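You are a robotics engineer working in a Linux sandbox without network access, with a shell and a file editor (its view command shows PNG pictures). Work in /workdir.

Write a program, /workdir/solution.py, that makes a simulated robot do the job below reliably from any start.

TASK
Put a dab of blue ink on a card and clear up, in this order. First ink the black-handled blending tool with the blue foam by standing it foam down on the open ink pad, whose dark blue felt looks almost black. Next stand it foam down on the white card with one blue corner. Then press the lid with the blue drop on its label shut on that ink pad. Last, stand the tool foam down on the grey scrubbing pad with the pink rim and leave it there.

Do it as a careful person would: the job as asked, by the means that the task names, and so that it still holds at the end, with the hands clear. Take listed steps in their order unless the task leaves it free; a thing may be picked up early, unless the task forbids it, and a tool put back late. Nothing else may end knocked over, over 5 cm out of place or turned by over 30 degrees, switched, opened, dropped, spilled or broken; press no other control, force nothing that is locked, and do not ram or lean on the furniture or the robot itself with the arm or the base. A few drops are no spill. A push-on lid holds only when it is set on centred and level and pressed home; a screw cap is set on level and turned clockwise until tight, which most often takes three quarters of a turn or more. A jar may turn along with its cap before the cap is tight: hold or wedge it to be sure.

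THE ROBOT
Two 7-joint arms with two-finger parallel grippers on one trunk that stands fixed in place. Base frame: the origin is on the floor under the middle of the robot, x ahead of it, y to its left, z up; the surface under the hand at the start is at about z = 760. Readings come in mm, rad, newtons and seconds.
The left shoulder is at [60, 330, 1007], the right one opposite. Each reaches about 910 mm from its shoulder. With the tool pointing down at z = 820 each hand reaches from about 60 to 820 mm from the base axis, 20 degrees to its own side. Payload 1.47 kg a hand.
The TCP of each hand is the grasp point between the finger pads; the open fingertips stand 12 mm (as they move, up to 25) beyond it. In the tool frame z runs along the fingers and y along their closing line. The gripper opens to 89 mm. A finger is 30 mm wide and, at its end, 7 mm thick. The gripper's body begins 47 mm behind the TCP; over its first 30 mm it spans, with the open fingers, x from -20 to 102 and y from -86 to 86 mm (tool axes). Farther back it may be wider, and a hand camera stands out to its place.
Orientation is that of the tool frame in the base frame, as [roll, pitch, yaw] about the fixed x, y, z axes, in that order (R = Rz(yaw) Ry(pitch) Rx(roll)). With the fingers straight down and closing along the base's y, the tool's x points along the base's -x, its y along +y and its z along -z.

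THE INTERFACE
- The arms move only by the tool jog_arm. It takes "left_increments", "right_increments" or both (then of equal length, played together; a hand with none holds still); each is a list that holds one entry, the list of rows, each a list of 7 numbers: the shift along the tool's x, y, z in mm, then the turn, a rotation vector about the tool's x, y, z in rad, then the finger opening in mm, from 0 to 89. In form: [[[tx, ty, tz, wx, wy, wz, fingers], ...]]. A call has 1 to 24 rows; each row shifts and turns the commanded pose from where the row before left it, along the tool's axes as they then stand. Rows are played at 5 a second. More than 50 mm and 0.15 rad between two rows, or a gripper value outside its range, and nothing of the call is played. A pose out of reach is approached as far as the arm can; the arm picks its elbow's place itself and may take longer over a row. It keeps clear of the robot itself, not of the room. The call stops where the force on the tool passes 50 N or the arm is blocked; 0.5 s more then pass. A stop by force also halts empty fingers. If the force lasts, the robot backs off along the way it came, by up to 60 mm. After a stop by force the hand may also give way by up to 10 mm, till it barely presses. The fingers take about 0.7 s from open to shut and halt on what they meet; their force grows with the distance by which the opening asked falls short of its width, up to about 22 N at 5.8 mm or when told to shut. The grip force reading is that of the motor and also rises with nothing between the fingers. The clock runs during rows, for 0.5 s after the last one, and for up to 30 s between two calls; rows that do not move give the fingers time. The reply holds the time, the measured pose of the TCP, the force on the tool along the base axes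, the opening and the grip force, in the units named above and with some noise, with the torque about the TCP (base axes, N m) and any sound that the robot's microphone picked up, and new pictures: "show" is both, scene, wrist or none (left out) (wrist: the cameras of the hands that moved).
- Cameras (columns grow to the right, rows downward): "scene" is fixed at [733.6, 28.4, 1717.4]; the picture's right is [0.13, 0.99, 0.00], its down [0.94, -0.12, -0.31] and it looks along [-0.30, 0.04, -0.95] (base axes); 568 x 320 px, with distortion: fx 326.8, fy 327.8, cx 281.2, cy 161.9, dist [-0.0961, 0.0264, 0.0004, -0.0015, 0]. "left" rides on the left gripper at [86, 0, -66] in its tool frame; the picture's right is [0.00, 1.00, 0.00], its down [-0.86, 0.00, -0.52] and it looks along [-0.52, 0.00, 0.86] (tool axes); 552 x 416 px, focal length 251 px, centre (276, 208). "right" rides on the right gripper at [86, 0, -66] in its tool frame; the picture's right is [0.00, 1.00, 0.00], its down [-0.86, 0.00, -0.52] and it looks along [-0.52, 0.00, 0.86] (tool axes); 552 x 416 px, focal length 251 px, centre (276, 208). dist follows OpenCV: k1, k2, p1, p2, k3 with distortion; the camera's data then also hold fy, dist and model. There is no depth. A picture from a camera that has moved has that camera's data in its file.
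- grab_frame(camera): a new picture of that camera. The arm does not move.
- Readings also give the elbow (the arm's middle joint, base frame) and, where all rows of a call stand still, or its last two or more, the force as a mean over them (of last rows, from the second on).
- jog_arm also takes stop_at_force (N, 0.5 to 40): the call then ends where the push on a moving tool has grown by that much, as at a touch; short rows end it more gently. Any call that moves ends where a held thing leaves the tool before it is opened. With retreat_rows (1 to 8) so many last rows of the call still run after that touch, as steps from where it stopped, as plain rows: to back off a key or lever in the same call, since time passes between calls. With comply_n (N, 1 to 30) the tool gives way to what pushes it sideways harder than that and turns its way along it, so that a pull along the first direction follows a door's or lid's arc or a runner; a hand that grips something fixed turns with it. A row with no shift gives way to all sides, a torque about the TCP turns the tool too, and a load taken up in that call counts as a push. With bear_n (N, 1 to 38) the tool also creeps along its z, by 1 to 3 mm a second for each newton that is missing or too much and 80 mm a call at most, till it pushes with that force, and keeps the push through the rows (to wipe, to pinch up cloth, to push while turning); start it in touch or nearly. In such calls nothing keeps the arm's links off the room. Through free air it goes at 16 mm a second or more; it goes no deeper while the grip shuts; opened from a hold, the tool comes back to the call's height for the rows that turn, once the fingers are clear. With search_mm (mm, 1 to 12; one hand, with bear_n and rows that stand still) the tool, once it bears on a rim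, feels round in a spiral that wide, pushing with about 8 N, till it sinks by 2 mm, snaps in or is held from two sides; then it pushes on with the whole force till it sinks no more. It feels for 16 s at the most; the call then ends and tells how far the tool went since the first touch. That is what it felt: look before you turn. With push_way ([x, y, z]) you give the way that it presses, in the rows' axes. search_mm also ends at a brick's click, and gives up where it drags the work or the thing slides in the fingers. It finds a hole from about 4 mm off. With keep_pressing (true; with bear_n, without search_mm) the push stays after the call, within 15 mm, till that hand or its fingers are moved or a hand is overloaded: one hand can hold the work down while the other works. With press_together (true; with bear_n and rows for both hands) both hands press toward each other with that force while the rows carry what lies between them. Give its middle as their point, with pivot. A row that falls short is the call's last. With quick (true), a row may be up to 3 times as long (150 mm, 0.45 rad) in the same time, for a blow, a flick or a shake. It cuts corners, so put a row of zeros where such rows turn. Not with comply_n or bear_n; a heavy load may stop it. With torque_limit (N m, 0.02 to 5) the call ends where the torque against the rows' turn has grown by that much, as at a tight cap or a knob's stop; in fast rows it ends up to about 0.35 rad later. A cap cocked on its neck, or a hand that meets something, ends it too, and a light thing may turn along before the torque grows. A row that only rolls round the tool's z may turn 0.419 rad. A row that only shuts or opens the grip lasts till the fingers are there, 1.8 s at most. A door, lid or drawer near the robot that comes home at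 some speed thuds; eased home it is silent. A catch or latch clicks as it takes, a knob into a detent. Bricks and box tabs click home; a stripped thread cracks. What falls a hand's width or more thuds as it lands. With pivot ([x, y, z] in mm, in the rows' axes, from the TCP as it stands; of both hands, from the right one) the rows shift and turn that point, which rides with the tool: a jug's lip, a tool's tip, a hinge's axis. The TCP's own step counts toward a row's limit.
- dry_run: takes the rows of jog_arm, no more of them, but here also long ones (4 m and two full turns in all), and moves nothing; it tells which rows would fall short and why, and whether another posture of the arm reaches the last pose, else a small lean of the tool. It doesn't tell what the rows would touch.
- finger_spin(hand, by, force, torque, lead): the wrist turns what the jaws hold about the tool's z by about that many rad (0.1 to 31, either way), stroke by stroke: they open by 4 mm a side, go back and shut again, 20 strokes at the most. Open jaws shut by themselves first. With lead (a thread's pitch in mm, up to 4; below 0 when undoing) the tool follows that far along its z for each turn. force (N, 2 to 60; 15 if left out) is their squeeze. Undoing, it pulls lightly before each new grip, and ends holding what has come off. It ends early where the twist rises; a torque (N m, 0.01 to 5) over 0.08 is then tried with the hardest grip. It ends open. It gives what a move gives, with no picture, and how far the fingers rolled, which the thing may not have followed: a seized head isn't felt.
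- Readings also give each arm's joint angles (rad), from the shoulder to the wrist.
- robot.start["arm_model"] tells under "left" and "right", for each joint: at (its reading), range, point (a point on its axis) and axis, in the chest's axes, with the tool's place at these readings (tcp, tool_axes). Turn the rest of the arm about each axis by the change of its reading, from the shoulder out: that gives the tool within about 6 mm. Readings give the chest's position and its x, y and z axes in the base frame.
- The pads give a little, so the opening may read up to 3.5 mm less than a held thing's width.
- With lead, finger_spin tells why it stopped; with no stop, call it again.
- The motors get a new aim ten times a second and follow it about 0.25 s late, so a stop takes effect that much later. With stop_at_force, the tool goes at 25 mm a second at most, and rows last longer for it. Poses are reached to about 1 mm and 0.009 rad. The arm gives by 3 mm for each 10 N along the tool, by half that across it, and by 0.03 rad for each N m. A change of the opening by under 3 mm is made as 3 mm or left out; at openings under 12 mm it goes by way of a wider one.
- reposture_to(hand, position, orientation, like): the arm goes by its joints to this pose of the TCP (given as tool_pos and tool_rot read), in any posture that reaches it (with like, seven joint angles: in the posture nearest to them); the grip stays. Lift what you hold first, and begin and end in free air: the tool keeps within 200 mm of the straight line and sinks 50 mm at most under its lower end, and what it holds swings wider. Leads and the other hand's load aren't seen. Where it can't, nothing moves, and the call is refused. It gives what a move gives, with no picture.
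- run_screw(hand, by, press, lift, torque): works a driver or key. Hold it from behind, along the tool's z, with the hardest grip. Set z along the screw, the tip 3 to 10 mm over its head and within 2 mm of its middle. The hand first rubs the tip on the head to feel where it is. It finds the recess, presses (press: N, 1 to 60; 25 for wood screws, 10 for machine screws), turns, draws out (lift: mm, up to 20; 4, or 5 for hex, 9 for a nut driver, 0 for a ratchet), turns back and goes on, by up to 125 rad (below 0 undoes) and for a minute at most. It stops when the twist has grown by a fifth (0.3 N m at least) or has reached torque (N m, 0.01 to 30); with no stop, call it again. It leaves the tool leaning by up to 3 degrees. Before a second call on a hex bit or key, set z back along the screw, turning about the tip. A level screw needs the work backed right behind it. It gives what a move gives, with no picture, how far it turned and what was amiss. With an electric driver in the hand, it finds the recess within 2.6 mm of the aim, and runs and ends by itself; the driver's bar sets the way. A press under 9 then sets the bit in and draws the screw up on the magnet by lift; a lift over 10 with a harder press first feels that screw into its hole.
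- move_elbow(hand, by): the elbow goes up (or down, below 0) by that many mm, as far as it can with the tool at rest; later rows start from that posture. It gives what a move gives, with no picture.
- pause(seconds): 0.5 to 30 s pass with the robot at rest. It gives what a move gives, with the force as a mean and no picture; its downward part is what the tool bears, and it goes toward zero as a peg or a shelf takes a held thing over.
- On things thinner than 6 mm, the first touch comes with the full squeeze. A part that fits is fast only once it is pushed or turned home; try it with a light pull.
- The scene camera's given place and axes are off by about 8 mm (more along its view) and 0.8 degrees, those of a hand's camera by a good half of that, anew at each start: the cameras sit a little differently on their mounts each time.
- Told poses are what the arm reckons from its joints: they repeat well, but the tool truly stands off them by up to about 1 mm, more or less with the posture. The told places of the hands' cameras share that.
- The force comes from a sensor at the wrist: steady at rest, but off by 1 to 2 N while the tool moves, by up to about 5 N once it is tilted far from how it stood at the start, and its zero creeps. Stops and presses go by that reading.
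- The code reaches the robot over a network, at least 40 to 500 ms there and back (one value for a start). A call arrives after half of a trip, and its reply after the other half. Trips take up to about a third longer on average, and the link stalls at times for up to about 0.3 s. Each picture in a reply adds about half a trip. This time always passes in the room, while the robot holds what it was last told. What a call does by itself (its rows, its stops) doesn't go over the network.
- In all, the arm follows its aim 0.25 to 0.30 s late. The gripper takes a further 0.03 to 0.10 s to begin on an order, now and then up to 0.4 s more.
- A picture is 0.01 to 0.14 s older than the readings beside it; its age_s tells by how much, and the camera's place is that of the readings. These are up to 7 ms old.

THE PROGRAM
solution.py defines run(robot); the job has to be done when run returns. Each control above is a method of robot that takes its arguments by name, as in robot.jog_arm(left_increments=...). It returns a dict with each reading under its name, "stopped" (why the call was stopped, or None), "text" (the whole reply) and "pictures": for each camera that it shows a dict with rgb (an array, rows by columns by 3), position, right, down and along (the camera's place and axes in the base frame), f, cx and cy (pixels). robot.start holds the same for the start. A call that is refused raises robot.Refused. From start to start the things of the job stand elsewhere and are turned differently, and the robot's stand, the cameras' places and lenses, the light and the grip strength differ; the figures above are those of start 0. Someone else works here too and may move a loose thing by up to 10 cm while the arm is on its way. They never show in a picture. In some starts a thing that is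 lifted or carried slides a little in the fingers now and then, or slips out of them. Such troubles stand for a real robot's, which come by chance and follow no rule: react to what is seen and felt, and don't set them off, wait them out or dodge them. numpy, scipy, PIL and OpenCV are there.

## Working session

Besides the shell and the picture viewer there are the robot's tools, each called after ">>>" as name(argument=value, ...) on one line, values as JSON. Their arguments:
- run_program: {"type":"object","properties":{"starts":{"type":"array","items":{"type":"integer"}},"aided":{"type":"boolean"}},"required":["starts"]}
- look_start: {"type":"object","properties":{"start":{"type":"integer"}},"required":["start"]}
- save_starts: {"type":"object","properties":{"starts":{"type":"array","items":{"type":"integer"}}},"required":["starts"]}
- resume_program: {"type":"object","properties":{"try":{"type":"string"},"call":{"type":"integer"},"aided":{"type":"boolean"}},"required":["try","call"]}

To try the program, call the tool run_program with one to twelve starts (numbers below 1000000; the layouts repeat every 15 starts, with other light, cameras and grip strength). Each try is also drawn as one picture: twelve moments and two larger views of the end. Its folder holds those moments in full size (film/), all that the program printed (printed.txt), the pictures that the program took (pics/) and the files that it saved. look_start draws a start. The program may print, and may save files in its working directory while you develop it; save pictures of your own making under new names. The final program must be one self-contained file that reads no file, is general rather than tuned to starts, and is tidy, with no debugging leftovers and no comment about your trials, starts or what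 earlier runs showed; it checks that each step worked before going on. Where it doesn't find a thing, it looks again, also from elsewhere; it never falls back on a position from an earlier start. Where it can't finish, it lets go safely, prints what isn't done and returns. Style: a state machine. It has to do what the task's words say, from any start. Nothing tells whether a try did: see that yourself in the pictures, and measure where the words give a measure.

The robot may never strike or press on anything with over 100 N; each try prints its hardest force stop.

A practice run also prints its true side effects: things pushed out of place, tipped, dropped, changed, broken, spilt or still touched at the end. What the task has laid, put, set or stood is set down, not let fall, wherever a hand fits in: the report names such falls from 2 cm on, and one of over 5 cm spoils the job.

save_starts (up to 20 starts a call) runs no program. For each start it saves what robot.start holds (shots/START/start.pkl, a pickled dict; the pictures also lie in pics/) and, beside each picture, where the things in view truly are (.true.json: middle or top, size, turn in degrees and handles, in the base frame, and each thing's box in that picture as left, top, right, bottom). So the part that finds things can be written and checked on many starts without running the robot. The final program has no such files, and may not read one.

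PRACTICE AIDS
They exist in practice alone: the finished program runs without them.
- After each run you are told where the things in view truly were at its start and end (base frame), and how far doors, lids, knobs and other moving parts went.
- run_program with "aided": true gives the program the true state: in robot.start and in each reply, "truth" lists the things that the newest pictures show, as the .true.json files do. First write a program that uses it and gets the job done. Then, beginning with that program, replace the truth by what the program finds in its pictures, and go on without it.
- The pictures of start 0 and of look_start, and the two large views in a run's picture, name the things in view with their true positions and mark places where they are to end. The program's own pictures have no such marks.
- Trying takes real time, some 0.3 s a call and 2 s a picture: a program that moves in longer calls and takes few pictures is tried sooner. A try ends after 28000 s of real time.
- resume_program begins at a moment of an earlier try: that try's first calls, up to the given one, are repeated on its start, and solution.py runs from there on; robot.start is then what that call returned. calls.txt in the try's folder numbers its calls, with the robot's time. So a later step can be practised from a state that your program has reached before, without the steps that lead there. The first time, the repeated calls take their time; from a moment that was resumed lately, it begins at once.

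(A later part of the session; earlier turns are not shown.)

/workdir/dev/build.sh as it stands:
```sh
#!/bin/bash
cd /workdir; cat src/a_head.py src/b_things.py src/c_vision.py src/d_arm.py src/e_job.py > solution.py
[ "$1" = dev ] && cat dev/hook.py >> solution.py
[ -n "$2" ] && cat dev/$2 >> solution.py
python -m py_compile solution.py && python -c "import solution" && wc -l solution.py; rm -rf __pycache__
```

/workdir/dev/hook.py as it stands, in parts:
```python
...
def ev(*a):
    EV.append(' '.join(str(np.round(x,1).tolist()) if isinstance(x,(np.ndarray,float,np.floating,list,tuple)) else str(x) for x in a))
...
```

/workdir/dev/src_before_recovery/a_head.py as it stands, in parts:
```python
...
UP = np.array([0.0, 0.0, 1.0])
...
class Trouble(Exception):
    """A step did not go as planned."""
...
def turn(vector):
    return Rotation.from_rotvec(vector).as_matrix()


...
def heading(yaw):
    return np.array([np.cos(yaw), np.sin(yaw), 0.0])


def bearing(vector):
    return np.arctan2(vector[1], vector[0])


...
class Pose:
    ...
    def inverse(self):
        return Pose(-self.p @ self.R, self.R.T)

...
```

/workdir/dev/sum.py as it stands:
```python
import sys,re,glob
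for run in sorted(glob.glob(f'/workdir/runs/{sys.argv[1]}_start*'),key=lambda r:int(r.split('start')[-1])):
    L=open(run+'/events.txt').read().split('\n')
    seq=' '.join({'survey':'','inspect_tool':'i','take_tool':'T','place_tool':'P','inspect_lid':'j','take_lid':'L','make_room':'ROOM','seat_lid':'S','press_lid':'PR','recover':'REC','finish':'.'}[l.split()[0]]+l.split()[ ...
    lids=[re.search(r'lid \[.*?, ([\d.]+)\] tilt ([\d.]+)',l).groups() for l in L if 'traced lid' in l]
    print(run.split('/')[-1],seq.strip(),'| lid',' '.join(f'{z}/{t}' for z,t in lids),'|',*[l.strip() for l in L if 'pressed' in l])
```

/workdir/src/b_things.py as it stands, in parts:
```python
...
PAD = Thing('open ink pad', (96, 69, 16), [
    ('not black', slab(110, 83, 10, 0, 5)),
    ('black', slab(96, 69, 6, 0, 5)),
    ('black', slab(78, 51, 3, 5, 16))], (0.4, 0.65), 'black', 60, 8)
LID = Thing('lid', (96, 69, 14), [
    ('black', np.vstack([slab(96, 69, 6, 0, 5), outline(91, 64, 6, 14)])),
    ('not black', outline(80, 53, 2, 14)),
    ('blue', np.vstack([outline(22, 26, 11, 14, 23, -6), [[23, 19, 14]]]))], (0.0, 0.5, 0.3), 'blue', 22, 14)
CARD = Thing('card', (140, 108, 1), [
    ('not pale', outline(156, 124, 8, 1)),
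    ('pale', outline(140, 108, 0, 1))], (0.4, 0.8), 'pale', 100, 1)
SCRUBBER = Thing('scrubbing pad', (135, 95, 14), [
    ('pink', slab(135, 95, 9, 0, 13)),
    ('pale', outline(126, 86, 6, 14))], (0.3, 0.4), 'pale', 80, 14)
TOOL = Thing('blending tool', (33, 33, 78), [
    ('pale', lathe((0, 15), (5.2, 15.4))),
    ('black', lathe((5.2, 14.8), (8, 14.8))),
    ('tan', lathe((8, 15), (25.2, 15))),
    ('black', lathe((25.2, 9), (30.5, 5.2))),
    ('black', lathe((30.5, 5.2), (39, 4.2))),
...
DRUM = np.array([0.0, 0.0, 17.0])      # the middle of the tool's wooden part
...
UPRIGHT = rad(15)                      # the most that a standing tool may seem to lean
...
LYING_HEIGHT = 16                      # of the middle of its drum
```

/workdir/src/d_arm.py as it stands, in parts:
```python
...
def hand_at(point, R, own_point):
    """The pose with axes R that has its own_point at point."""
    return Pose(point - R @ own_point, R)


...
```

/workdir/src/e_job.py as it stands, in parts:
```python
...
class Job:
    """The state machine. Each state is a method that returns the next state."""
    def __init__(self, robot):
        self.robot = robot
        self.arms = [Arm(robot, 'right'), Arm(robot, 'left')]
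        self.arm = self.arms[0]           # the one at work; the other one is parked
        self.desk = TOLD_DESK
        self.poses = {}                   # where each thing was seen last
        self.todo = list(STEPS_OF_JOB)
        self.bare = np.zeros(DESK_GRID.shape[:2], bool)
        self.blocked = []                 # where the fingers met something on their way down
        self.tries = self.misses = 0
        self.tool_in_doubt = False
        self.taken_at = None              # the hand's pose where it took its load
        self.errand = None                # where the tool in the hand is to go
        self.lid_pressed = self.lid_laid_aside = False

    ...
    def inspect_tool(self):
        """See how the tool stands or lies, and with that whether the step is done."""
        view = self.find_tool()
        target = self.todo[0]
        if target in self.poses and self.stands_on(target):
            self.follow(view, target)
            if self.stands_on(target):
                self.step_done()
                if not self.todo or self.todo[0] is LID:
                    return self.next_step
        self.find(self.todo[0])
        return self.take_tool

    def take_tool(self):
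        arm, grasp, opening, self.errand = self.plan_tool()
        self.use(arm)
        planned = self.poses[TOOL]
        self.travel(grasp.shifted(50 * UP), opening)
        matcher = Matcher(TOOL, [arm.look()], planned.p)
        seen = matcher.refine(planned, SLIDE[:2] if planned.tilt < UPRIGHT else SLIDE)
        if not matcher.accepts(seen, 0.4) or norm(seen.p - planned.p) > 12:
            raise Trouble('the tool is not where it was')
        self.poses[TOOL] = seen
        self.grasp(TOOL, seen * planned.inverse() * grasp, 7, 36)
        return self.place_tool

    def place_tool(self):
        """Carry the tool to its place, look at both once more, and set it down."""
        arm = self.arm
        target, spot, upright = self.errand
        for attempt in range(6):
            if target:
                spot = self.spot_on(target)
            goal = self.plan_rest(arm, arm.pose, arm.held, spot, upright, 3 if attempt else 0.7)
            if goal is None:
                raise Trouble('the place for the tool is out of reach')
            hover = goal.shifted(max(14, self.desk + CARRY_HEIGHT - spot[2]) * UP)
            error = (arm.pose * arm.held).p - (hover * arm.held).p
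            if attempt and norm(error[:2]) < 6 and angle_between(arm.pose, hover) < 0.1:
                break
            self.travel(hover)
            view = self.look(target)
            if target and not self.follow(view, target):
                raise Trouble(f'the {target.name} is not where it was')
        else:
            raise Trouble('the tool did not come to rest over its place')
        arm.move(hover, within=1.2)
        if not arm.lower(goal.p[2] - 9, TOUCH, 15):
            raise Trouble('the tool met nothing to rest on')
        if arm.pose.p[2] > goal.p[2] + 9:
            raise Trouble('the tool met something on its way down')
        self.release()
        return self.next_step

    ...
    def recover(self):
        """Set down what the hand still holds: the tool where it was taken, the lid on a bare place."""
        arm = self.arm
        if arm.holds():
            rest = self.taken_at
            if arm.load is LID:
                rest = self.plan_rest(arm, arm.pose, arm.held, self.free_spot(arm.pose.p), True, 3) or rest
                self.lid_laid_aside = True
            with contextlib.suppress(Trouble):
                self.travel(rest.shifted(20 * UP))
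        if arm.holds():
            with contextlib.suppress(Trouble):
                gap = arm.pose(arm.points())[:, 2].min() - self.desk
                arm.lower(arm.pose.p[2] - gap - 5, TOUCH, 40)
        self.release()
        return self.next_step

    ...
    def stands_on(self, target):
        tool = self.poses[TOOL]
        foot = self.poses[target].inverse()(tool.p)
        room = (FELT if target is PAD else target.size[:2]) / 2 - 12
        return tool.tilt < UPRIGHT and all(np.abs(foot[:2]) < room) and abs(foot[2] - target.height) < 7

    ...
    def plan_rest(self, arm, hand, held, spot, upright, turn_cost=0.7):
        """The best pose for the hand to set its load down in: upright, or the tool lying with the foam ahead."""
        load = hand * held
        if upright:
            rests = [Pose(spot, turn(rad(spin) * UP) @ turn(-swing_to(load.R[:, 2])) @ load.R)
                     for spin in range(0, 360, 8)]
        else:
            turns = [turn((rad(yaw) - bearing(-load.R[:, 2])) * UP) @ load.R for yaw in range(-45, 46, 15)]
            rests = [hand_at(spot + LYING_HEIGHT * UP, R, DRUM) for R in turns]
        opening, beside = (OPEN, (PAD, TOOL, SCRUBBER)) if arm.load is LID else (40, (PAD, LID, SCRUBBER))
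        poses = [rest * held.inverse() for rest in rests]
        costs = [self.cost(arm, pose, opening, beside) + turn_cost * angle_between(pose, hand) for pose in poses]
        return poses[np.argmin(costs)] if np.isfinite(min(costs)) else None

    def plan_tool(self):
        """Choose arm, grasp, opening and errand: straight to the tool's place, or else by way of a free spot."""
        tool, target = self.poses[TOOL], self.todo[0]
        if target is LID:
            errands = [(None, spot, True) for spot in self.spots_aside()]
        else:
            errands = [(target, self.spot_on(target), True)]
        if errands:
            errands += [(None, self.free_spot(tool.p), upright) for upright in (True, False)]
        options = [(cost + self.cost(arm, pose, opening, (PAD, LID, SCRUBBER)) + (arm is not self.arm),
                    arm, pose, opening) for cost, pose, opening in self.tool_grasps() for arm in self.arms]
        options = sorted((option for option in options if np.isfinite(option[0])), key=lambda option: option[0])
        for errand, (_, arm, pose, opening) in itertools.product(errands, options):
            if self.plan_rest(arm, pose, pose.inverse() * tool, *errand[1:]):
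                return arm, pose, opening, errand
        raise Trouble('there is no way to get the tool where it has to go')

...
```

```bash
cd /workdir && python dev/sum.py 022 | cut -c1-170; for s in 0 3 7 9; do echo == $s; grep -A7 DROPPED runs/022_start$s/events.txt | grep "DROPPED\|two views" | sed 's/blending tool//' | cut -c1-130; done; grep -B7 "out of reach" runs/022_start0/events.txt | cut -c1-150; grep "heard" runs/022_start7/events.txt | cut -c1-160 | head
```

```text
022_start0 i Tr REC i Tr P i Tl REC i Tl P REC i Tl P i i Tl REC i . | lid  |
022_start3 i Tr REC i Tr P i Tl P i Tl REC i i Tr REC i Tr P i . | lid  |
022_start7 i Tr REC i Tr P i Tr REC i i Tr REC i REC i REC i REC i REC i REC i REC i REC i REC i REC i REC i REC i REC i REC . | lid  |
022_start9 i Tr REC i Tr P i Tr REC i i Tr REC i Tr P i . | lid  |
== 0
   DROPPED at [661.3, 3.8, 790.0] toward -141.0
   two views  [655.2, -0.7, 761.6] tilt 0.3 err [1.2, 0.3, 0.6] 0.3 truetilt 0
   DROPPED at [642.7, 86.4, 790.0] toward -170.6
   two views  [609.6, 54.5, 761.5] tilt 0.6 err [1.6, -0.5, 1.5] 0.6 truetilt 0
   DROPPED at [455.5, -110.2, 790.0] toward 144.6
   two views  [455.3, -107.8, 774.7] tilt 0.1 err [0.3, 0.2, 0.7] 0.1 truetilt 0
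== 3
   DROPPED at [662.1, 88.7, 790.0] toward -163.2
   two views  [438.8, 157.1, 780.3] tilt 101.4 err [0.5, -0.3, 0.8] 3.0 truetilt 99
   DROPPED at [694.8, 19.5, 790.0] toward -151.4
   two views  [687.9, 16.6, 760.2] tilt 0.5 err [0.9, 2.6, -0.8] 0.5 truetilt 0
   DROPPED at [653.2, -109.1, 790.0] toward 157.6
   two views  [610.6, -83.1, 780.1] tilt 100.7 err [0.4, 0.9, 0.7] 1.9 truetilt 99
== 7
   DROPPED at [749.5, -126.5, 790.0] toward 133.3
   two views  [743.3, -117.3, 761.8] tilt 0.2 err [0.3, 0.7, 1.8] 0.2 truetilt 0
   DROPPED at [720.8, -30.8, 790.0] toward -164.4
   two views  [711.8, -35.1, 760.8] tilt 0.1 err [0.8, 0.9, -0.2] 1.3 truetilt 1
   DROPPED at [555.3, -217.2, 790.0] toward 175.6
== 9
   DROPPED at [647.5, -71.0, 790.0] toward -144.9
   two views  [639.3, -75.1, 760.5] tilt 0.5 err [-0.7, -0.1, -0.5] 0.5 truetilt 0
   DROPPED at [627.7, -83.6, 790.0] toward 163.9
   two views  [619.9, -79.4, 761.0] tilt 0.7 err [-1.1, 0.6, 0.0] 0.7 truetilt 0
   DROPPED at [537.8, -173.9, 790.0] toward 49.8
   two views  [559.3, -150.9, 762.0] tilt 0.4 err [-0.7, 0.1, 2.0] 0.4 truetilt 0
take_tool l call 104 t 219.6 pic 28
   before grasp blending tool [609.7, 54.4, 761.5] tilt 0.6 err [1.7, -0.6, 1.5] 0.6 truetilt 0
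   gripped left 17.3 yaw,lean [-30.0, 0.0] off [-0.6, -0.1, 0.5]
place_tool l call 109 t 229.9 pic 29
   in hand blending tool [703.9, 15.4, 793.1] tilt 0.7 err [-0.2, -0.6, 1.1] 1.1 truetilt 0
      slid [-1.6, 0.9, -0.0] [0.0, -0.9, 0.0]
   follow card [689.7, 26.0, 760.0] tilt 0.0 err [0.4, -0.5, 0.0] 0.5 truetilt None
>>> place_tool: the place for the tool is out of reach
   call 116 jog_arm STOP None heard: thud [507.3, -213.7, 842.7] F [0.4, 0.2, 0.5] T [10.0, 90.0, -70.0] open 45.1
```

```bash
cd /workdir && python - <<'E'
def sub(path, old, new, count=1):
    s=open(path).read()
    assert s.count(old)==count, (path, old, s.count(old))
    open(path,'w').write(s.replace(old,new))
J='src/e_job.py'
sub(J,'''        """The best pose for the hand to set its load down in: upright, or the tool lying with the foam ahead."""
''','''        """The cost and the hand's pose of the best way to set its load down, or None for the pose.

        The load is set upright, or else the tool is laid with its foam ahead.
        """
''')
sub(J,"        return poses[np.argmin(costs)] if np.isfinite(min(costs)) else None\n","        return min(costs), poses[np.argmin(costs)] if np.isfinite(min(costs)) else None\n")
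sub(J,"            goal = self.plan_rest(arm, arm.pose, arm.held, spot, upright, 3 if attempt else 0.7)","            _, goal = self.plan_rest(arm, arm.pose, arm.held, spot, upright, 3 if attempt else 0.7)")
sub(J,"True, 3) or rest","True, 3)[1] or rest")
sub(J,'''        for errand, (_, arm, pose, opening) in itertools.product(errands, options):
            if self.plan_rest(arm, pose, pose.inverse() * tool, *errand[1:]):
                return arm, pose, opening, errand
''','''        for errand in errands:
            least, plan = np.inf, None
            for cost, arm, pose, opening in options:
                if cost < least:
                    cost += self.plan_rest(arm, pose, pose.inverse() * tool, *errand[1:])[0]
                if cost < least:
                    least, plan = cost, (arm, pose, opening, errand)
            if plan:
                return plan
''')
sub(J,"        if target in self.poses and self.stands_on(target):","        if self.placed_on is target and self.stands_on(target):")
sub(J,"""        self.errand = None                # where the tool in the hand is to go
""","""        self.errand = None                # where the tool in the hand is to go: thing, spot, upright or not
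        self.placed_on = None             # the thing on which the tool was set down last
""")
sub(J,"""        self.poses[TOOL] = seen
        self.grasp""","""        self.poses[TOOL], self.placed_on = seen, None
        self.grasp""")
sub(J,"""            raise Trouble('the tool met something on its way down')
""","""            raise Trouble('the tool met something on its way down')
        self.placed_on = target
""")
E
cat > dev/x_lay.py <<'E'


# ---- lay the tool in awkward directions with the drum grasp, and recover
_plan=Job.plan_tool; _rest=Job.plan_rest; _grasps=Job.tool_grasps
LAYS=[0]; FORCE=[None]
def plan_tool(self):
    tool=self.poses[TOOL]
    if LAYS[0]>=3 or tool.tilt<UPRIGHT or FORCE[0]=='cool':
        FORCE[0]=None; return _plan(self)
    LAYS[0]+=1; rng=np.random.default_rng(int(abs(self.arm.mount[0])*1e6)+LAYS[0])
    opts=sorted([(c+self.cost(a,p,o,(PAD,LID,SCRUBBER)),i,a,p,o) for i,(c,p,o) in enumerate(_grasps(self)) if o==52 for a in self.arms])
    _,_,a,p,o=opts[0]
    for _ in range(500):
        t=[PAD,CARD,SCRUBBER][rng.integers(3)]
        spot=self.poses[t].p+np.r_[rng.normal(0,45,2),0]; yaw=rng.uniform(-np.pi,np.pi) if LAYS[0]==3 else np.pi+rng.uniform(-1.3,1.3)
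        over=lambda q,m:[t for t in (PAD,LID,SCRUBBER) if (np.abs(self.poses[t].inverse()(q)[:2])<t.size[:2]/2+m).all()]
        tips=[spot+d*heading(yaw) for d in (17,0,-25,-55)]
        if all(over(q,-14) for q in tips): spot[2]+=over(spot,0)[0].height
        elif any(over(q,16) for q in tips): continue
        R=turn((yaw-bearing(-tool.R[:,2]))*UP)@tool.R
        goal=hand_at(spot+LYING_HEIGHT*UP,R,DRUM)*(p.inverse()*tool).inverse()
        if spot[0]>440 and self.cost(a,goal,52,(LID,))<2.5: break
    FORCE[0]=(spot,yaw); ev('   LAY',spot,np.degrees(yaw))
    return a,p,o,(None,spot,False)
def plan_rest(self,arm,hand,held,spot,upright,turn_cost=0.7):
    if isinstance(FORCE[0],tuple):
        tool=hand*held; R=turn((FORCE[0][1]-bearing(-tool.R[:,2]))*UP)@tool.R
        return 0,hand_at(spot+LYING_HEIGHT*UP,R,DRUM)*held.inverse()
    return _rest(self,arm,hand,held,spot,upright,turn_cost)
_rel=Job.release
def release(self):
    if isinstance(FORCE[0],tuple): FORCE[0]='cool'
    return _rel(self)
Job.plan_tool=plan_tool; Job.plan_rest=plan_rest; Job.release=release
_ns=Job.next_step
def next_step(self):
    self.todo[:]=[t for t in self.todo if t is PAD]
    return _ns(self)
Job.next_step=next_step
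E
dev/build.sh dev x_lay.py
```

```text
1486 solution.py
```

>>> run_program(starts=[1,5,8,13], aided=true)

```text
start 1: the program ran to its end; ended at 103 s after 42 calls; force stops 0; side effects: none; picture: runs/023_start1/film.png
truly, at the start (base frame, mm): blending tool for blue ink middle [653.0, -56.0, 773.0], turned -84.0 degrees; blue ink pad middle [645.0, 158.0, 768.0], turned -59.0 degrees; white card with a blue corner middle [639.0, 27.0, 761.0], its own corners [[570.0, 81.0, 760.0], [569.0, -27.0, 760.0], [709.0, -28.0, 760.0], [709.0, 80.0, 760.0]], 100% lying open; stamp scrubbing pad middle [630.0, -244.0, 767.0], turned 73.0 degrees; blue foam pad middle [692.0, -51.0, 779.0], turned -84.0 degrees; ink roller middle [617.0, -420.0, 767.0], turned -90.0 degrees; blue ink pad lid middle [734.0, 201.0, 767.0], turned -64.0 degrees; rubber roller middle [685.0, -420.0, 776.0], turned to 1.8 degrees (shut 0.0, open 360.0)
truly, at the end (base frame, mm): blending tool for blue ink middle [653.0, -56.0, 773.0], turned -84.0 degrees; blue ink pad middle [645.0, 158.0, 768.0], turned -59.0 degrees; white card with a blue corner middle [639.0, 27.0, 761.0], its own corners [[570.0, 81.0, 760.0], [569.0, -27.0, 760.0], [709.0, -28.0, 760.0], [709.0, 80.0, 760.0]], 100% lying open; stamp scrubbing pad middle [630.0, -244.0, 767.0], turned 73.0 degrees; blue ink pad lid middle [734.0, 201.0, 767.0], turned -64.0 degrees; blue foam pad middle [692.0, -51.0, 779.0], turned -84.0 degrees; yellow ink pad lid middle [854.0, 132.0, 772.0], turned -97.0 degrees; yellow ink pad middle [854.0, 132.0, 768.0], turned -97.0 degrees; red ink pad lid middle [850.0, 255.0, 772.0], turned -79.0 degrees; teal ink pad lid middle [850.0, 10.0, 772.0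], turned -87.0 degrees; red ink pad middle [850.0, 255.0, 768.0], turned -79.0 degrees; teal ink pad middle [850.0, 10.0, 768.0], turned -87.0 degrees; cream card middle [620.0, 515.0, 761.0], its own corners [[552.0, 571.0, 760.0], [548.0, 463.0, 760.0], [688.0, 459.0, 760.0], [692.0, 567.0, 760.0]], 100% lying open; white gift tag blank middle [785.0, 380.0, 761.0], its own corners [[746.0, 411.0, 760.0], [740.0, 358.0, 760.0], [824.0, 349.0, 760.0], [830.0, 402.0, 760.0]], 100% lying open; stamping platform lid middle [628.0, 730.0, 773.0], turned to -0.5 degrees (shut 0.0, open 171.0); blending tool for yellow ink middle [945.0, 150.0, 802.0], turned -90.0 degrees
truly, parts that move: rubber roller turns from 0 (shut) to 360 (open) degrees: 1.8 at the start, 1.8 to 1.8 on the way, 1.8 at the end; heat tool switch turns from -12 (shut) to 12 (open) degrees: -12 at the start, -12 to -12 on the way, -12 at the end; stamping platform lid turns from 0 (shut) to 171 (open) degrees: -0.5 at the start, -0.5 to -0.5 on the way, -0.5 at the end
Traceback (most recent call last):
  File "solution.py", line 1442, in run
    try: JOB.run()
         ~~~~~~~^^
  File "solution.py", line 790, in run
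    state = state()
  File "solution.py", line 1414, in g
    r=f(self,*a,**k)
  File "solution.py", line 847, in take_tool
    arm, grasp, opening, self.errand = self.plan_tool()
                                       ~~~~~~~~~~~~~~^^
  File "solution.py", line 1458, in plan_tool
    opts=sorted([(c+self.cost(a,p,o,(PAD,LID,SCRUBBER)),i,a,p,o) for i,(c,p,o) in enumerate(_grasps(self)) if o==52 for a in self.arms])
TypeError: '<' not supported between instances of 'Arm' and 'Arm'

calls 42 pics 15 time 102.9 cpu 16

start 5: the program ran to its end; ended at 114 s after 42 calls; force stops 0; side effects: none; picture: runs/023_start5/film.png
truly, at the start (base frame, mm): blending tool for blue ink middle [703.0, -106.0, 773.0], turned -84.0 degrees; blue ink pad middle [588.0, 119.0, 768.0], turned -48.0 degrees; white card with a blue corner middle [689.0, -24.0, 761.0], its own corners [[620.0, 31.0, 760.0], [619.0, -77.0, 760.0], [759.0, -78.0, 760.0], [759.0, 30.0, 760.0]], 100% lying open; stamp scrubbing pad middle [477.0, -239.0, 767.0], turned 93.0 degrees; blue foam pad middle [742.0, -101.0, 779.0], turned -84.0 degrees; ink roller middle [667.0, -470.0, 767.0], turned -90.0 degrees
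truly, at the end (base frame, mm): blending tool for blue ink middle [703.0, -106.0, 773.0], turned -84.0 degrees; blue ink pad middle [588.0, 119.0, 768.0], turned -48.0 degrees; white card with a blue corner middle [689.0, -24.0, 761.0], its own corners [[620.0, 31.0, 760.0], [619.0, -77.0, 760.0], [759.0, -78.0, 760.0], [759.0, 30.0, 760.0]], 100% lying open; stamp scrubbing pad middle [477.0, -239.0, 767.0], turned 93.0 degrees; blue ink pad lid middle [784.0, 151.0, 767.0], turned -64.0 degrees; blue foam pad middle [742.0, -101.0, 779.0], turned -84.0 degrees; yellow ink pad lid middle [904.0, 82.0, 772.0], turned -97.0 degrees; yellow ink pad middle [904.0, 82.0, 768.0], turned -97.0 degrees; cream card middle [670.0, 465.0, 761.0], its own corners [[602.0, 521.0, 760.0], [598.0, 413.0, 760.0], [738.0, 408.0, 760.0], [742.0, 516.0, 760.0]], 100% lying open; red ink pad lid middle [900.0, 205.0, 772.0], turned -79.0 degrees; red ink pad middle [900.0, 205.0, 768.0], turned -79.0 degrees; teal ink pad lid middle [900.0, -40.0, 772.0], turned -87.0 degrees; white gift tag blank middle [835.0, 330.0, 761.0], its own corners [[796.0, 361.0, 760.0], [790.0, 307.0, 760.0], [875.0, 299.0, 760.0], [880.0, 352.0, 760.0]], 100% lying open; teal ink pad middle [900.0, -40.0, 768.0], turned -87.0 degrees
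truly, parts that move: heat tool switch turns from -12 (shut) to 12 (open) degrees: -12 at the start, -12 to -12 on the way, -12 at the end; rubber roller turns from 0 (shut) to 360 (open) degrees: 1.8 at the start, 1.8 to 1.8 on the way, 1.8 at the end
Traceback (most recent call last):
  File "solution.py", line 1442, in run
    try: JOB.run()
         ~~~~~~~^^
  File "solution.py", line 790, in run
    state = state()
  File "solution.py", line 1414, in g
    r=f(self,*a,**k)
  File "solution.py", line 847, in take_tool
    arm, grasp, opening, self.errand = self.plan_tool()
                                       ~~~~~~~~~~~~~~^^
  File "solution.py", line 1458, in plan_tool
    opts=sorted([(c+self.cost(a,p,o,(PAD,LID,SCRUBBER)),i,a,p,o) for i,(c,p,o) in enumerate(_grasps(self)) if o==52 for a in self.arms])
TypeError: '<' not supported between instances of 'Arm' and 'Arm'

calls 42 pics 15 time 113.0 cpu 15

start 8: the program ran to its end; ended at 101 s after 42 calls; force stops 0; side effects: none; picture: runs/023_start8/film.png
truly, at the start (base frame, mm): blending tool for blue ink middle [753.0, -106.0, 773.0], turned -84.0 degrees; blue ink pad middle [698.0, 98.0, 768.0], turned 51.0 degrees; white card with a blue corner middle [739.0, -24.0, 761.0], its own corners [[670.0, 31.0, 760.0], [669.0, -77.0, 760.0], [809.0, -78.0, 760.0], [809.0, 30.0, 760.0]], 100% lying open; stamp scrubbing pad middle [517.0, -241.0, 767.0], turned 21.0 degrees; ink roller middle [717.0, -470.0, 767.0], turned -90.0 degrees; blue foam pad middle [792.0, -101.0, 779.0], turned -84.0 degrees; rubber roller middle [784.0, -470.0, 776.0], turned to 1.8 degrees (shut 0.0, open 360.0)
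truly, at the end (base frame, mm): blending tool for blue ink middle [753.0, -106.0, 773.0], turned -84.0 degrees; blue ink pad middle [698.0, 98.0, 768.0], turned 51.0 degrees; white card with a blue corner middle [739.0, -24.0, 761.0], its own corners [[670.0, 31.0, 760.0], [669.0, -77.0, 760.0], [809.0, -78.0, 760.0], [809.0, 30.0, 760.0]], 100% lying open; stamp scrubbing pad middle [517.0, -241.0, 767.0], turned 21.0 degrees; blue ink pad lid middle [834.0, 151.0, 767.0], turned -64.0 degrees; blue foam pad middle [792.0, -101.0, 779.0], turned -84.0 degrees; yellow ink pad lid middle [954.0, 82.0, 772.0], turned -97.0 degrees; yellow ink pad middle [954.0, 82.0, 768.0], turned -97.0 degrees; teal ink pad lid middle [950.0, -40.0, 772.0], turned -87.0 degrees; teal ink pad middle [950.0, -40.0, 768.0], turned -87.0 degrees; red ink pad lid middle [950.0, 205.0, 772.0], turned -79.0 degrees; red ink pad middle [950.0, 205.0, 768.0], turned -79.0 degrees; white gift tag blank middle [885.0, 330.0, 761.0], its own corners [[846.0, 361.0, 760.0], [840.0, 307.0, 760.0], [925.0, 299.0, 760.0], [930.0, 352.0, 760.0]], 100% lying open; black ink pad lid middle [954.0, -165.0, 772.0], turned -106.0 degrees; stamping platform lid middle [728.0, 680.0, 773.0], turned to -0.5 degrees (shut 0.0, open 171.0); stamping platform middle [731.0, 680.0, 769.0], turned -90.0 degrees
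truly, parts that move: rubber roller turns from 0 (shut) to 360 (open) degrees: 1.8 at the start, 1.8 to 1.8 on the way, 1.8 at the end; embosser lever turns from 0 (shut) to 33 (open) degrees: -0 at the start, -0 to -0 on the way, -0 at the end; heat tool switch turns from -12 (shut) to 12 (open) degrees: -12 at the start, -12 to -12 on the way, -12 at the end; stamping platform lid turns from 0 (shut) to 171 (open) degrees: -0.5 at the start, -0.5 to -0.5 on the way, -0.5 at the end
Traceback (most recent call last):
  File "solution.py", line 1442, in run
    try: JOB.run()
         ~~~~~~~^^
  File "solution.py", line 790, in run
    state = state()
  File "solution.py", line 1414, in g
    r=f(self,*a,**k)
  File "solution.py", line 847, in take_tool
    arm, grasp, opening, self.errand = self.plan_tool()
                                       ~~~~~~~~~~~~~~^^
  File "solution.py", line 1458, in plan_tool
    opts=sorted([(c+self.cost(a,p,o,(PAD,LID,SCRUBBER)),i,a,p,o) for i,(c,p,o) in enumerate(_grasps(self)) if o==52 for a in self.arms])
TypeError: '<' not supported between instances of 'Arm' and 'Arm'

calls 42 pics 15 time 101.0 cpu 16

start 13: the program ran to its end; ended at 100 s after 42 calls; force stops 0; side effects: none; picture: runs/023_start13/film.png
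truly, at the start (base frame, mm): blending tool for blue ink middle [753.0, -56.0, 773.0], turned -84.0 degrees; blue ink pad middle [647.0, 176.0, 768.0], turned 114.0 degrees; white card with a blue corner middle [739.0, 26.0, 761.0], its own corners [[670.0, 81.0, 760.0], [669.0, -27.0, 760.0], [809.0, -28.0, 760.0], [809.0, 80.0, 760.0]], 100% lying open; stamp scrubbing pad middle [612.0, -139.0, 767.0], turned 110.0 degrees; embosser lever middle [717.0, -740.0, 875.0], turned to -0.0 degrees (shut 0.0, open 33.0); seal embosser middle [737.0, -740.0, 803.0], turned -90.0 degrees; embosser die middle [760.0, -740.0, 783.0], slid to -0.0 (shut 0.0, open 8.0); craft heat tool middle [746.0, -535.0, 785.0], turned -90.0 degrees; cream card middle [720.0, 515.0, 761.0], its own corners [[652.0, 571.0, 760.0], [648.0, 463.0, 760.0], [788.0, 458.0, 760.0], [792.0, 566.0, 760.0]], 100% lying open; blue ink pad lid middle [834.0, 201.0, 767.0], turned -64.0 degrees
truly, at the end (base frame, mm): blending tool for blue ink middle [753.0, -56.0, 773.0], turned -84.0 degrees; blue ink pad middle [647.0, 176.0, 768.0], turned 114.0 degrees; white card with a blue corner middle [739.0, 26.0, 761.0], its own corners [[670.0, 81.0, 760.0], [669.0, -27.0, 760.0], [809.0, -28.0, 760.0], [809.0, 80.0, 760.0]], 100% lying open; stamp scrubbing pad middle [612.0, -139.0, 767.0], turned 110.0 degrees; blue ink pad lid middle [834.0, 201.0, 767.0], turned -64.0 degrees; blue foam pad middle [792.0, -51.0, 779.0], turned -84.0 degrees; yellow ink pad lid middle [954.0, 132.0, 772.0], turned -97.0 degrees; yellow ink pad middle [954.0, 132.0, 768.0], turned -97.0 degrees; red ink pad lid middle [950.0, 255.0, 772.0], turned -79.0 degrees; red ink pad middle [950.0, 255.0, 768.0],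 turned -79.0 degrees; white gift tag blank middle [885.0, 380.0, 761.0], its own corners [[846.0, 411.0, 760.0], [840.0, 357.0, 760.0], [925.0, 349.0, 760.0], [930.0, 402.0, 760.0]], 100% lying open; teal ink pad lid middle [950.0, 10.0, 772.0], turned -87.0 degrees; teal ink pad middle [950.0, 10.0, 768.0], turned -87.0 degrees; cream card middle [720.0, 515.0, 761.0], its own corners [[652.0, 571.0, 760.0], [648.0, 463.0, 760.0], [788.0, 458.0, 760.0], [792.0, 566.0, 760.0]], 100% lying open; stamping platform lid middle [728.0, 730.0, 773.0], turned to -0.5 degrees (shut 0.0, open 171.0); stamping platform middle [731.0, 730.0, 769.0], turned -90.0 degrees
truly, parts that move: embosser lever turns from 0 (shut) to 33 (open) degrees: -0 at the start, -0 to -0 on the way, -0 at the end; embosser die slides from 0 (shut) to 8 (open) mm: -0 at the start, -0 to -0 on the way, -0 at the end; heat tool switch turns from -12 (shut) to 12 (open) degrees: -12 at the start, -12 to -12 on the way, -12 at the end; stamping platform lid turns from 0 (shut) to 171 (open) degrees: -0.5 at the start, -0.5 to -0.5 on the way, -0.5 at the end; rubber roller turns from 0 (shut) to 360 (open) degrees: 1.8 at the start, 1.8 to 1.8 on the way, 1.8 at the end
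Traceback (most recent call last):
  File "solution.py", line 1442, in run
    try: JOB.run()
         ~~~~~~~^^
  File "solution.py", line 790, in run
    state = state()
  File "solution.py", line 1414, in g
    r=f(self,*a,**k)
  File "solution.py", line 847, in take_tool
    arm, grasp, opening, self.errand = self.plan_tool()
                                       ~~~~~~~~~~~~~~^^
  File "solution.py", line 1458, in plan_tool
    opts=sorted([(c+self.cost(a,p,o,(PAD,LID,SCRUBBER)),i,a,p,o) for i,(c,p,o) in enumerate(_grasps(self)) if o==52 for a in self.arms])
TypeError: '<' not supported between instances of 'Arm' and 'Arm'

calls 42 pics 15 time 99.9 cpu 16
```

```bash
cd /workdir && ls src dev && wc -l src/* && cat dev/build.sh && cat dev/x_lay.py 2>/dev/null || find . -name x_lay.py
```

```text
dev:
a.png
b.png
bare_016_start4.png
bare_017_start14.png
build.sh
common.py
data.py
ev.sh
hook.py
lib0.py
m0.png
m1.png
mc.py
mc_lid.py
mc_tool.py
mont.py
mont2.py
mot0.py
mounts.pkl
mounts2.pkl
qs.py
search.pkl
sheet.py
show.py
src_before_recovery
sum.py
t_cal.py
v0.py
v1.py
v2.py
v3.py
v4.py
v5.py
v6.py
v7.py
v8.py
v9.py
vis1.py
w0.png
w1.png
w1.py
w2.py
w3.py
w4.py
w5.py
w6.py
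wind.py
x_drop.py
x_lay.py
x_lid.py
x_press.py
x_seat.py
zoom.py

src:
a_head.py
b_things.py
c_vision.py
d_arm.py
e_job.py
  104 src/a_head.py
   57 src/b_things.py
  369 src/c_vision.py
  213 src/d_arm.py
  618 src/e_job.py
 1361 total
#!/bin/bash
cd /workdir; cat src/a_head.py src/b_things.py src/c_vision.py src/d_arm.py src/e_job.py > solution.py
[ "$1" = dev ] && cat dev/hook.py >> solution.py
[ -n "$2" ] && cat dev/$2 >> solution.py
python -m py_compile solution.py && python -c "import solution" && wc -l solution.py; rm -rf __pycache__


# ---- lay the tool in awkward directions with the drum grasp, and recover
_plan=Job.plan_tool; _rest=Job.plan_rest; _grasps=Job.tool_grasps
LAYS=[0]; FORCE=[None]
def plan_tool(self):
    tool=self.poses[TOOL]
    if LAYS[0]>=3 or tool.tilt<UPRIGHT or FORCE[0]=='cool':
        FORCE[0]=None; return _plan(self)
    LAYS[0]+=1; rng=np.random.default_rng(int(abs(self.arm.mount[0])*1e6)+LAYS[0])
    opts=sorted([(c+self.cost(a,p,o,(PAD,LID,SCRUBBER)),i,a,p,o) for i,(c,p,o) in enumerate(_grasps(self)) if o==52 for a in self.arms])
    _,_,a,p,o=opts[0]
    for _ in range(500):
        t=[PAD,CARD,SCRUBBER][rng.integers(3)]
        spot=self.poses[t].p+np.r_[rng.normal(0,45,2),0]; yaw=rng.uniform(-np.pi,np.pi) if LAYS[0]==3 else np.pi+rng.uniform(-1.3,1.3)
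        over=lambda q,m:[t for t in (PAD,LID,SCRUBBER) if (np.abs(self.poses[t].inverse()(q)[:2])<t.size[:2]/2+m).all()]
        tips=[spot+d*heading(yaw) for d in (17,0,-25,-55)]
        if all(over(q,-14) for q in tips): spot[2]+=over(spot,0)[0].height
        elif any(over(q,16) for q in tips): continue
        R=turn((yaw-bearing(-tool.R[:,2]))*UP)@tool.R
        goal=hand_at(spot+LYING_HEIGHT*UP,R,DRUM)*(p.inverse()*tool).inverse()
        if spot[0]>440 and self.cost(a,goal,52,(LID,))<2.5: break
    FORCE[0]=(spot,yaw); ev('   LAY',spot,np.degrees(yaw))
    return a,p,o,(None,spot,False)
def plan_rest(self,arm,hand,held,spot,upright,turn_cost=0.7):
    if isinstance(FORCE[0],tuple):
        tool=hand*held; R=turn((FORCE[0][1]-bearing(-tool.R[:,2]))*UP)@tool.R
        return 0,hand_at(spot+LYING_HEIGHT*UP,R,DRUM)*held.inverse()
    return _rest(self,arm,hand,held,spot,upright,turn_cost)
_rel=Job.release
def release(self):
    if isinstance(FORCE[0],tuple): FORCE[0]='cool'
    return _rel(self)
Job.plan_tool=plan_tool; Job.plan_rest=plan_rest; Job.release=release
_ns=Job.next_step
def next_step(self):
    self.todo[:]=[t for t in self.todo if t is PAD]
    return _ns(self)
Job.next_step=next_step
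```

```bash
cd /workdir && cat src/a_head.py src/b_things.py
```

```text
"""Dab blue ink on a card and clear up.

The blending tool is stood on the open ink pad, then on the card; the lid is
pressed shut on the pad; the tool is left standing on the scrubbing pad.
Everything is found with the hand cameras, and looked at again just before it
is touched. Units are mm, rad and N; places are in the base frame.
"""
import contextlib
import functools
import itertools

import cv2
import numpy as np
from scipy.ndimage import gaussian_filter1d
from scipy.optimize import least_squares, minimize
from scipy.spatial.transform import Rotation

UP = np.array([0.0, 0.0, 1.0])
rad = np.radians
norm = np.linalg.norm


class Trouble(Exception):
    """A step did not go as planned."""


# ------------------------------------------------------------------ geometry

def turn(vector):
    return Rotation.from_rotvec(vector).as_matrix()


def wrap(angle):
    return (angle + np.pi) % (2 * np.pi) - np.pi


def heading(yaw):
    return np.array([np.cos(yaw), np.sin(yaw), 0.0])


def bearing(vector):
    return np.arctan2(vector[1], vector[0])


def swing_to(axis):
    """The rotation vector that takes the vertical to this axis."""
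    cross = np.array([-axis[1], axis[0], 0.0])
    return cross * np.arctan2(norm(cross), axis[2]) / max(norm(cross), 1e-9)


class Pose:
    """A place p and axes R. Calling it maps its own points to the outer frame."""

    def __init__(self, p, R=np.eye(3)):
        self.p, self.R = np.array(p, float), R

    def __call__(self, points):
        return np.asarray(points, float) @ self.R.T + self.p

    def __mul__(self, other):
        return Pose(self(other.p), self.R @ other.R)

    def inverse(self):
        return Pose(-self.p @ self.R, self.R.T)

    def shifted(self, by):
        return Pose(self.p + by, self.R)

    def nudged(self, by, pivot):
        """Shifted by by[:3] and turned by by[3:] about its own point pivot."""
        R = turn(by[3:]) @ self.R
        return Pose(self(pivot) + by[:3] - R @ pivot, R)

    @property
    def yaw(self):
        return bearing(self.R[:, 0])

    @property
    def tilt(self):
        return norm(swing_to(self.R[:, 2]))


def level(p, yaw=0.0):
    return Pose(p, turn(yaw * UP))


def outline(length, width, corner, z, x=0.0, y=0.0):
    """The points of a rectangle with rounded corners."""
    points = []
    for quarter, (sx, sy) in enumerate(((1, 1), (-1, 1), (-1, -1), (1, -1))):
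        middle = [x + sx * (length / 2 - corner), y + sy * (width / 2 - corner), z]
        points += [middle + corner * heading(rad(90 * quarter + a)) for a in (0, 22.5, 45, 67.5, 90)]
    return np.array(points)


def slab(length, width, corner, low, high):
    return np.vstack([outline(length, width, corner, z) for z in (low, high)])


def lathe(*profile):
    """A convex body of revolution, from (height, radius) pairs."""
    return np.vstack([outline(2 * r, 2 * r, r, z) for z, r in profile])


# -------------------------------------------------------------------- things

class Thing:
    """What a thing looks like: convex parts (colour, points), from below upward.

    Its frame lies in the middle of its foot, with x along its length. A first
    part of a "not" colour is a margin around it. least is how well each colour
    has to agree with a picture. It is searched for as a patch of the key
    colour, key_size wide and key_height above the foot.
    """

    def __init__(self, name, size, parts, least, key, key_size, key_height):
        self.name, self.size, self.parts, self.least = name, np.array(size, float), parts, least
        self.key, self.key_size, self.key_height = key, key_size, key_height
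        self.height = size[2]
        self.middle = np.array([0, 0, self.height / 2])
        self.body = [points for colour, points in parts if not colour.startswith('not')]


PAD = Thing('open ink pad', (96, 69, 16), [
    ('not black', slab(110, 83, 10, 0, 5)),
    ('black', slab(96, 69, 6, 0, 5)),
    ('black', slab(78, 51, 3, 5, 16))], (0.4, 0.65), 'black', 60, 8)
LID = Thing('lid', (96, 69, 14), [
    ('black', np.vstack([slab(96, 69, 6, 0, 5), outline(91, 64, 6, 14)])),
    ('not black', outline(80, 53, 2, 14)),
    ('blue', np.vstack([outline(22, 26, 11, 14, 23, -6), [[23, 19, 14]]]))], (0.0, 0.5, 0.3), 'blue', 22, 14)
CARD = Thing('card', (140, 108, 1), [
    ('not pale', outline(156, 124, 8, 1)),
    ('pale', outline(140, 108, 0, 1))], (0.4, 0.8), 'pale', 100, 1)
SCRUBBER = Thing('scrubbing pad', (135, 95, 14), [
    ('pink', slab(135, 95, 9, 0, 13)),
    ('pale', outline(126, 86, 6, 14))], (0.3, 0.4), 'pale', 80, 14)
TOOL = Thing('blending tool', (33, 33, 78), [
    ('pale', lathe((0, 15), (5.2, 15.4))),
    ('black', lathe((5.2, 14.8), (8, 14.8))),
    ('tan', lathe((8, 15), (25.2, 15))),
    ('black', lathe((25.2, 9), (30.5, 5.2))),
    ('black', lathe((30.5, 5.2), (39, 4.2))),
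    ('black', lathe((39, 4.2), (49, 5.5))),
    ('black', lathe((49, 5.5), (59, 7.7), (67, 8.4), (73.5, 7.3), (77.5, 3.5)))], (-1, 0.1, 0.4), 'tan', 22, 24)

LABEL = np.array([80.0, 53.0])         # on the lid
FLANGE = np.array([96.0, 69.0])        # the ink pad's foot
FLANGE_HEIGHT = 4
FELT = np.array([76.0, 49.0])
SEAT_HEIGHT = 6.4                      # of the lid's foot when it sits on the pad, not yet pressed
SLEEVE_CORNER = np.array([40.0, 26.5, 4.0])      # inside the lid, where it fits round the pad's rim
LID_OPENING = 82
SKIRT_GRIP = 67.3                      # at a smaller opening the fingers hold the lid by its upper step
DRUM = np.array([0.0, 0.0, 17.0])      # the middle of the tool's wooden part
BULB = np.array([0.0, 0.0, 68.0])      # where the tool's handle is thickest
UPRIGHT = rad(15)                      # the most that a standing tool may seem to lean
LYING_TILT = rad(99)                   # it lies on its drum's edge and that bulb
LYING_HEIGHT = 16                      # of the middle of its drum
```

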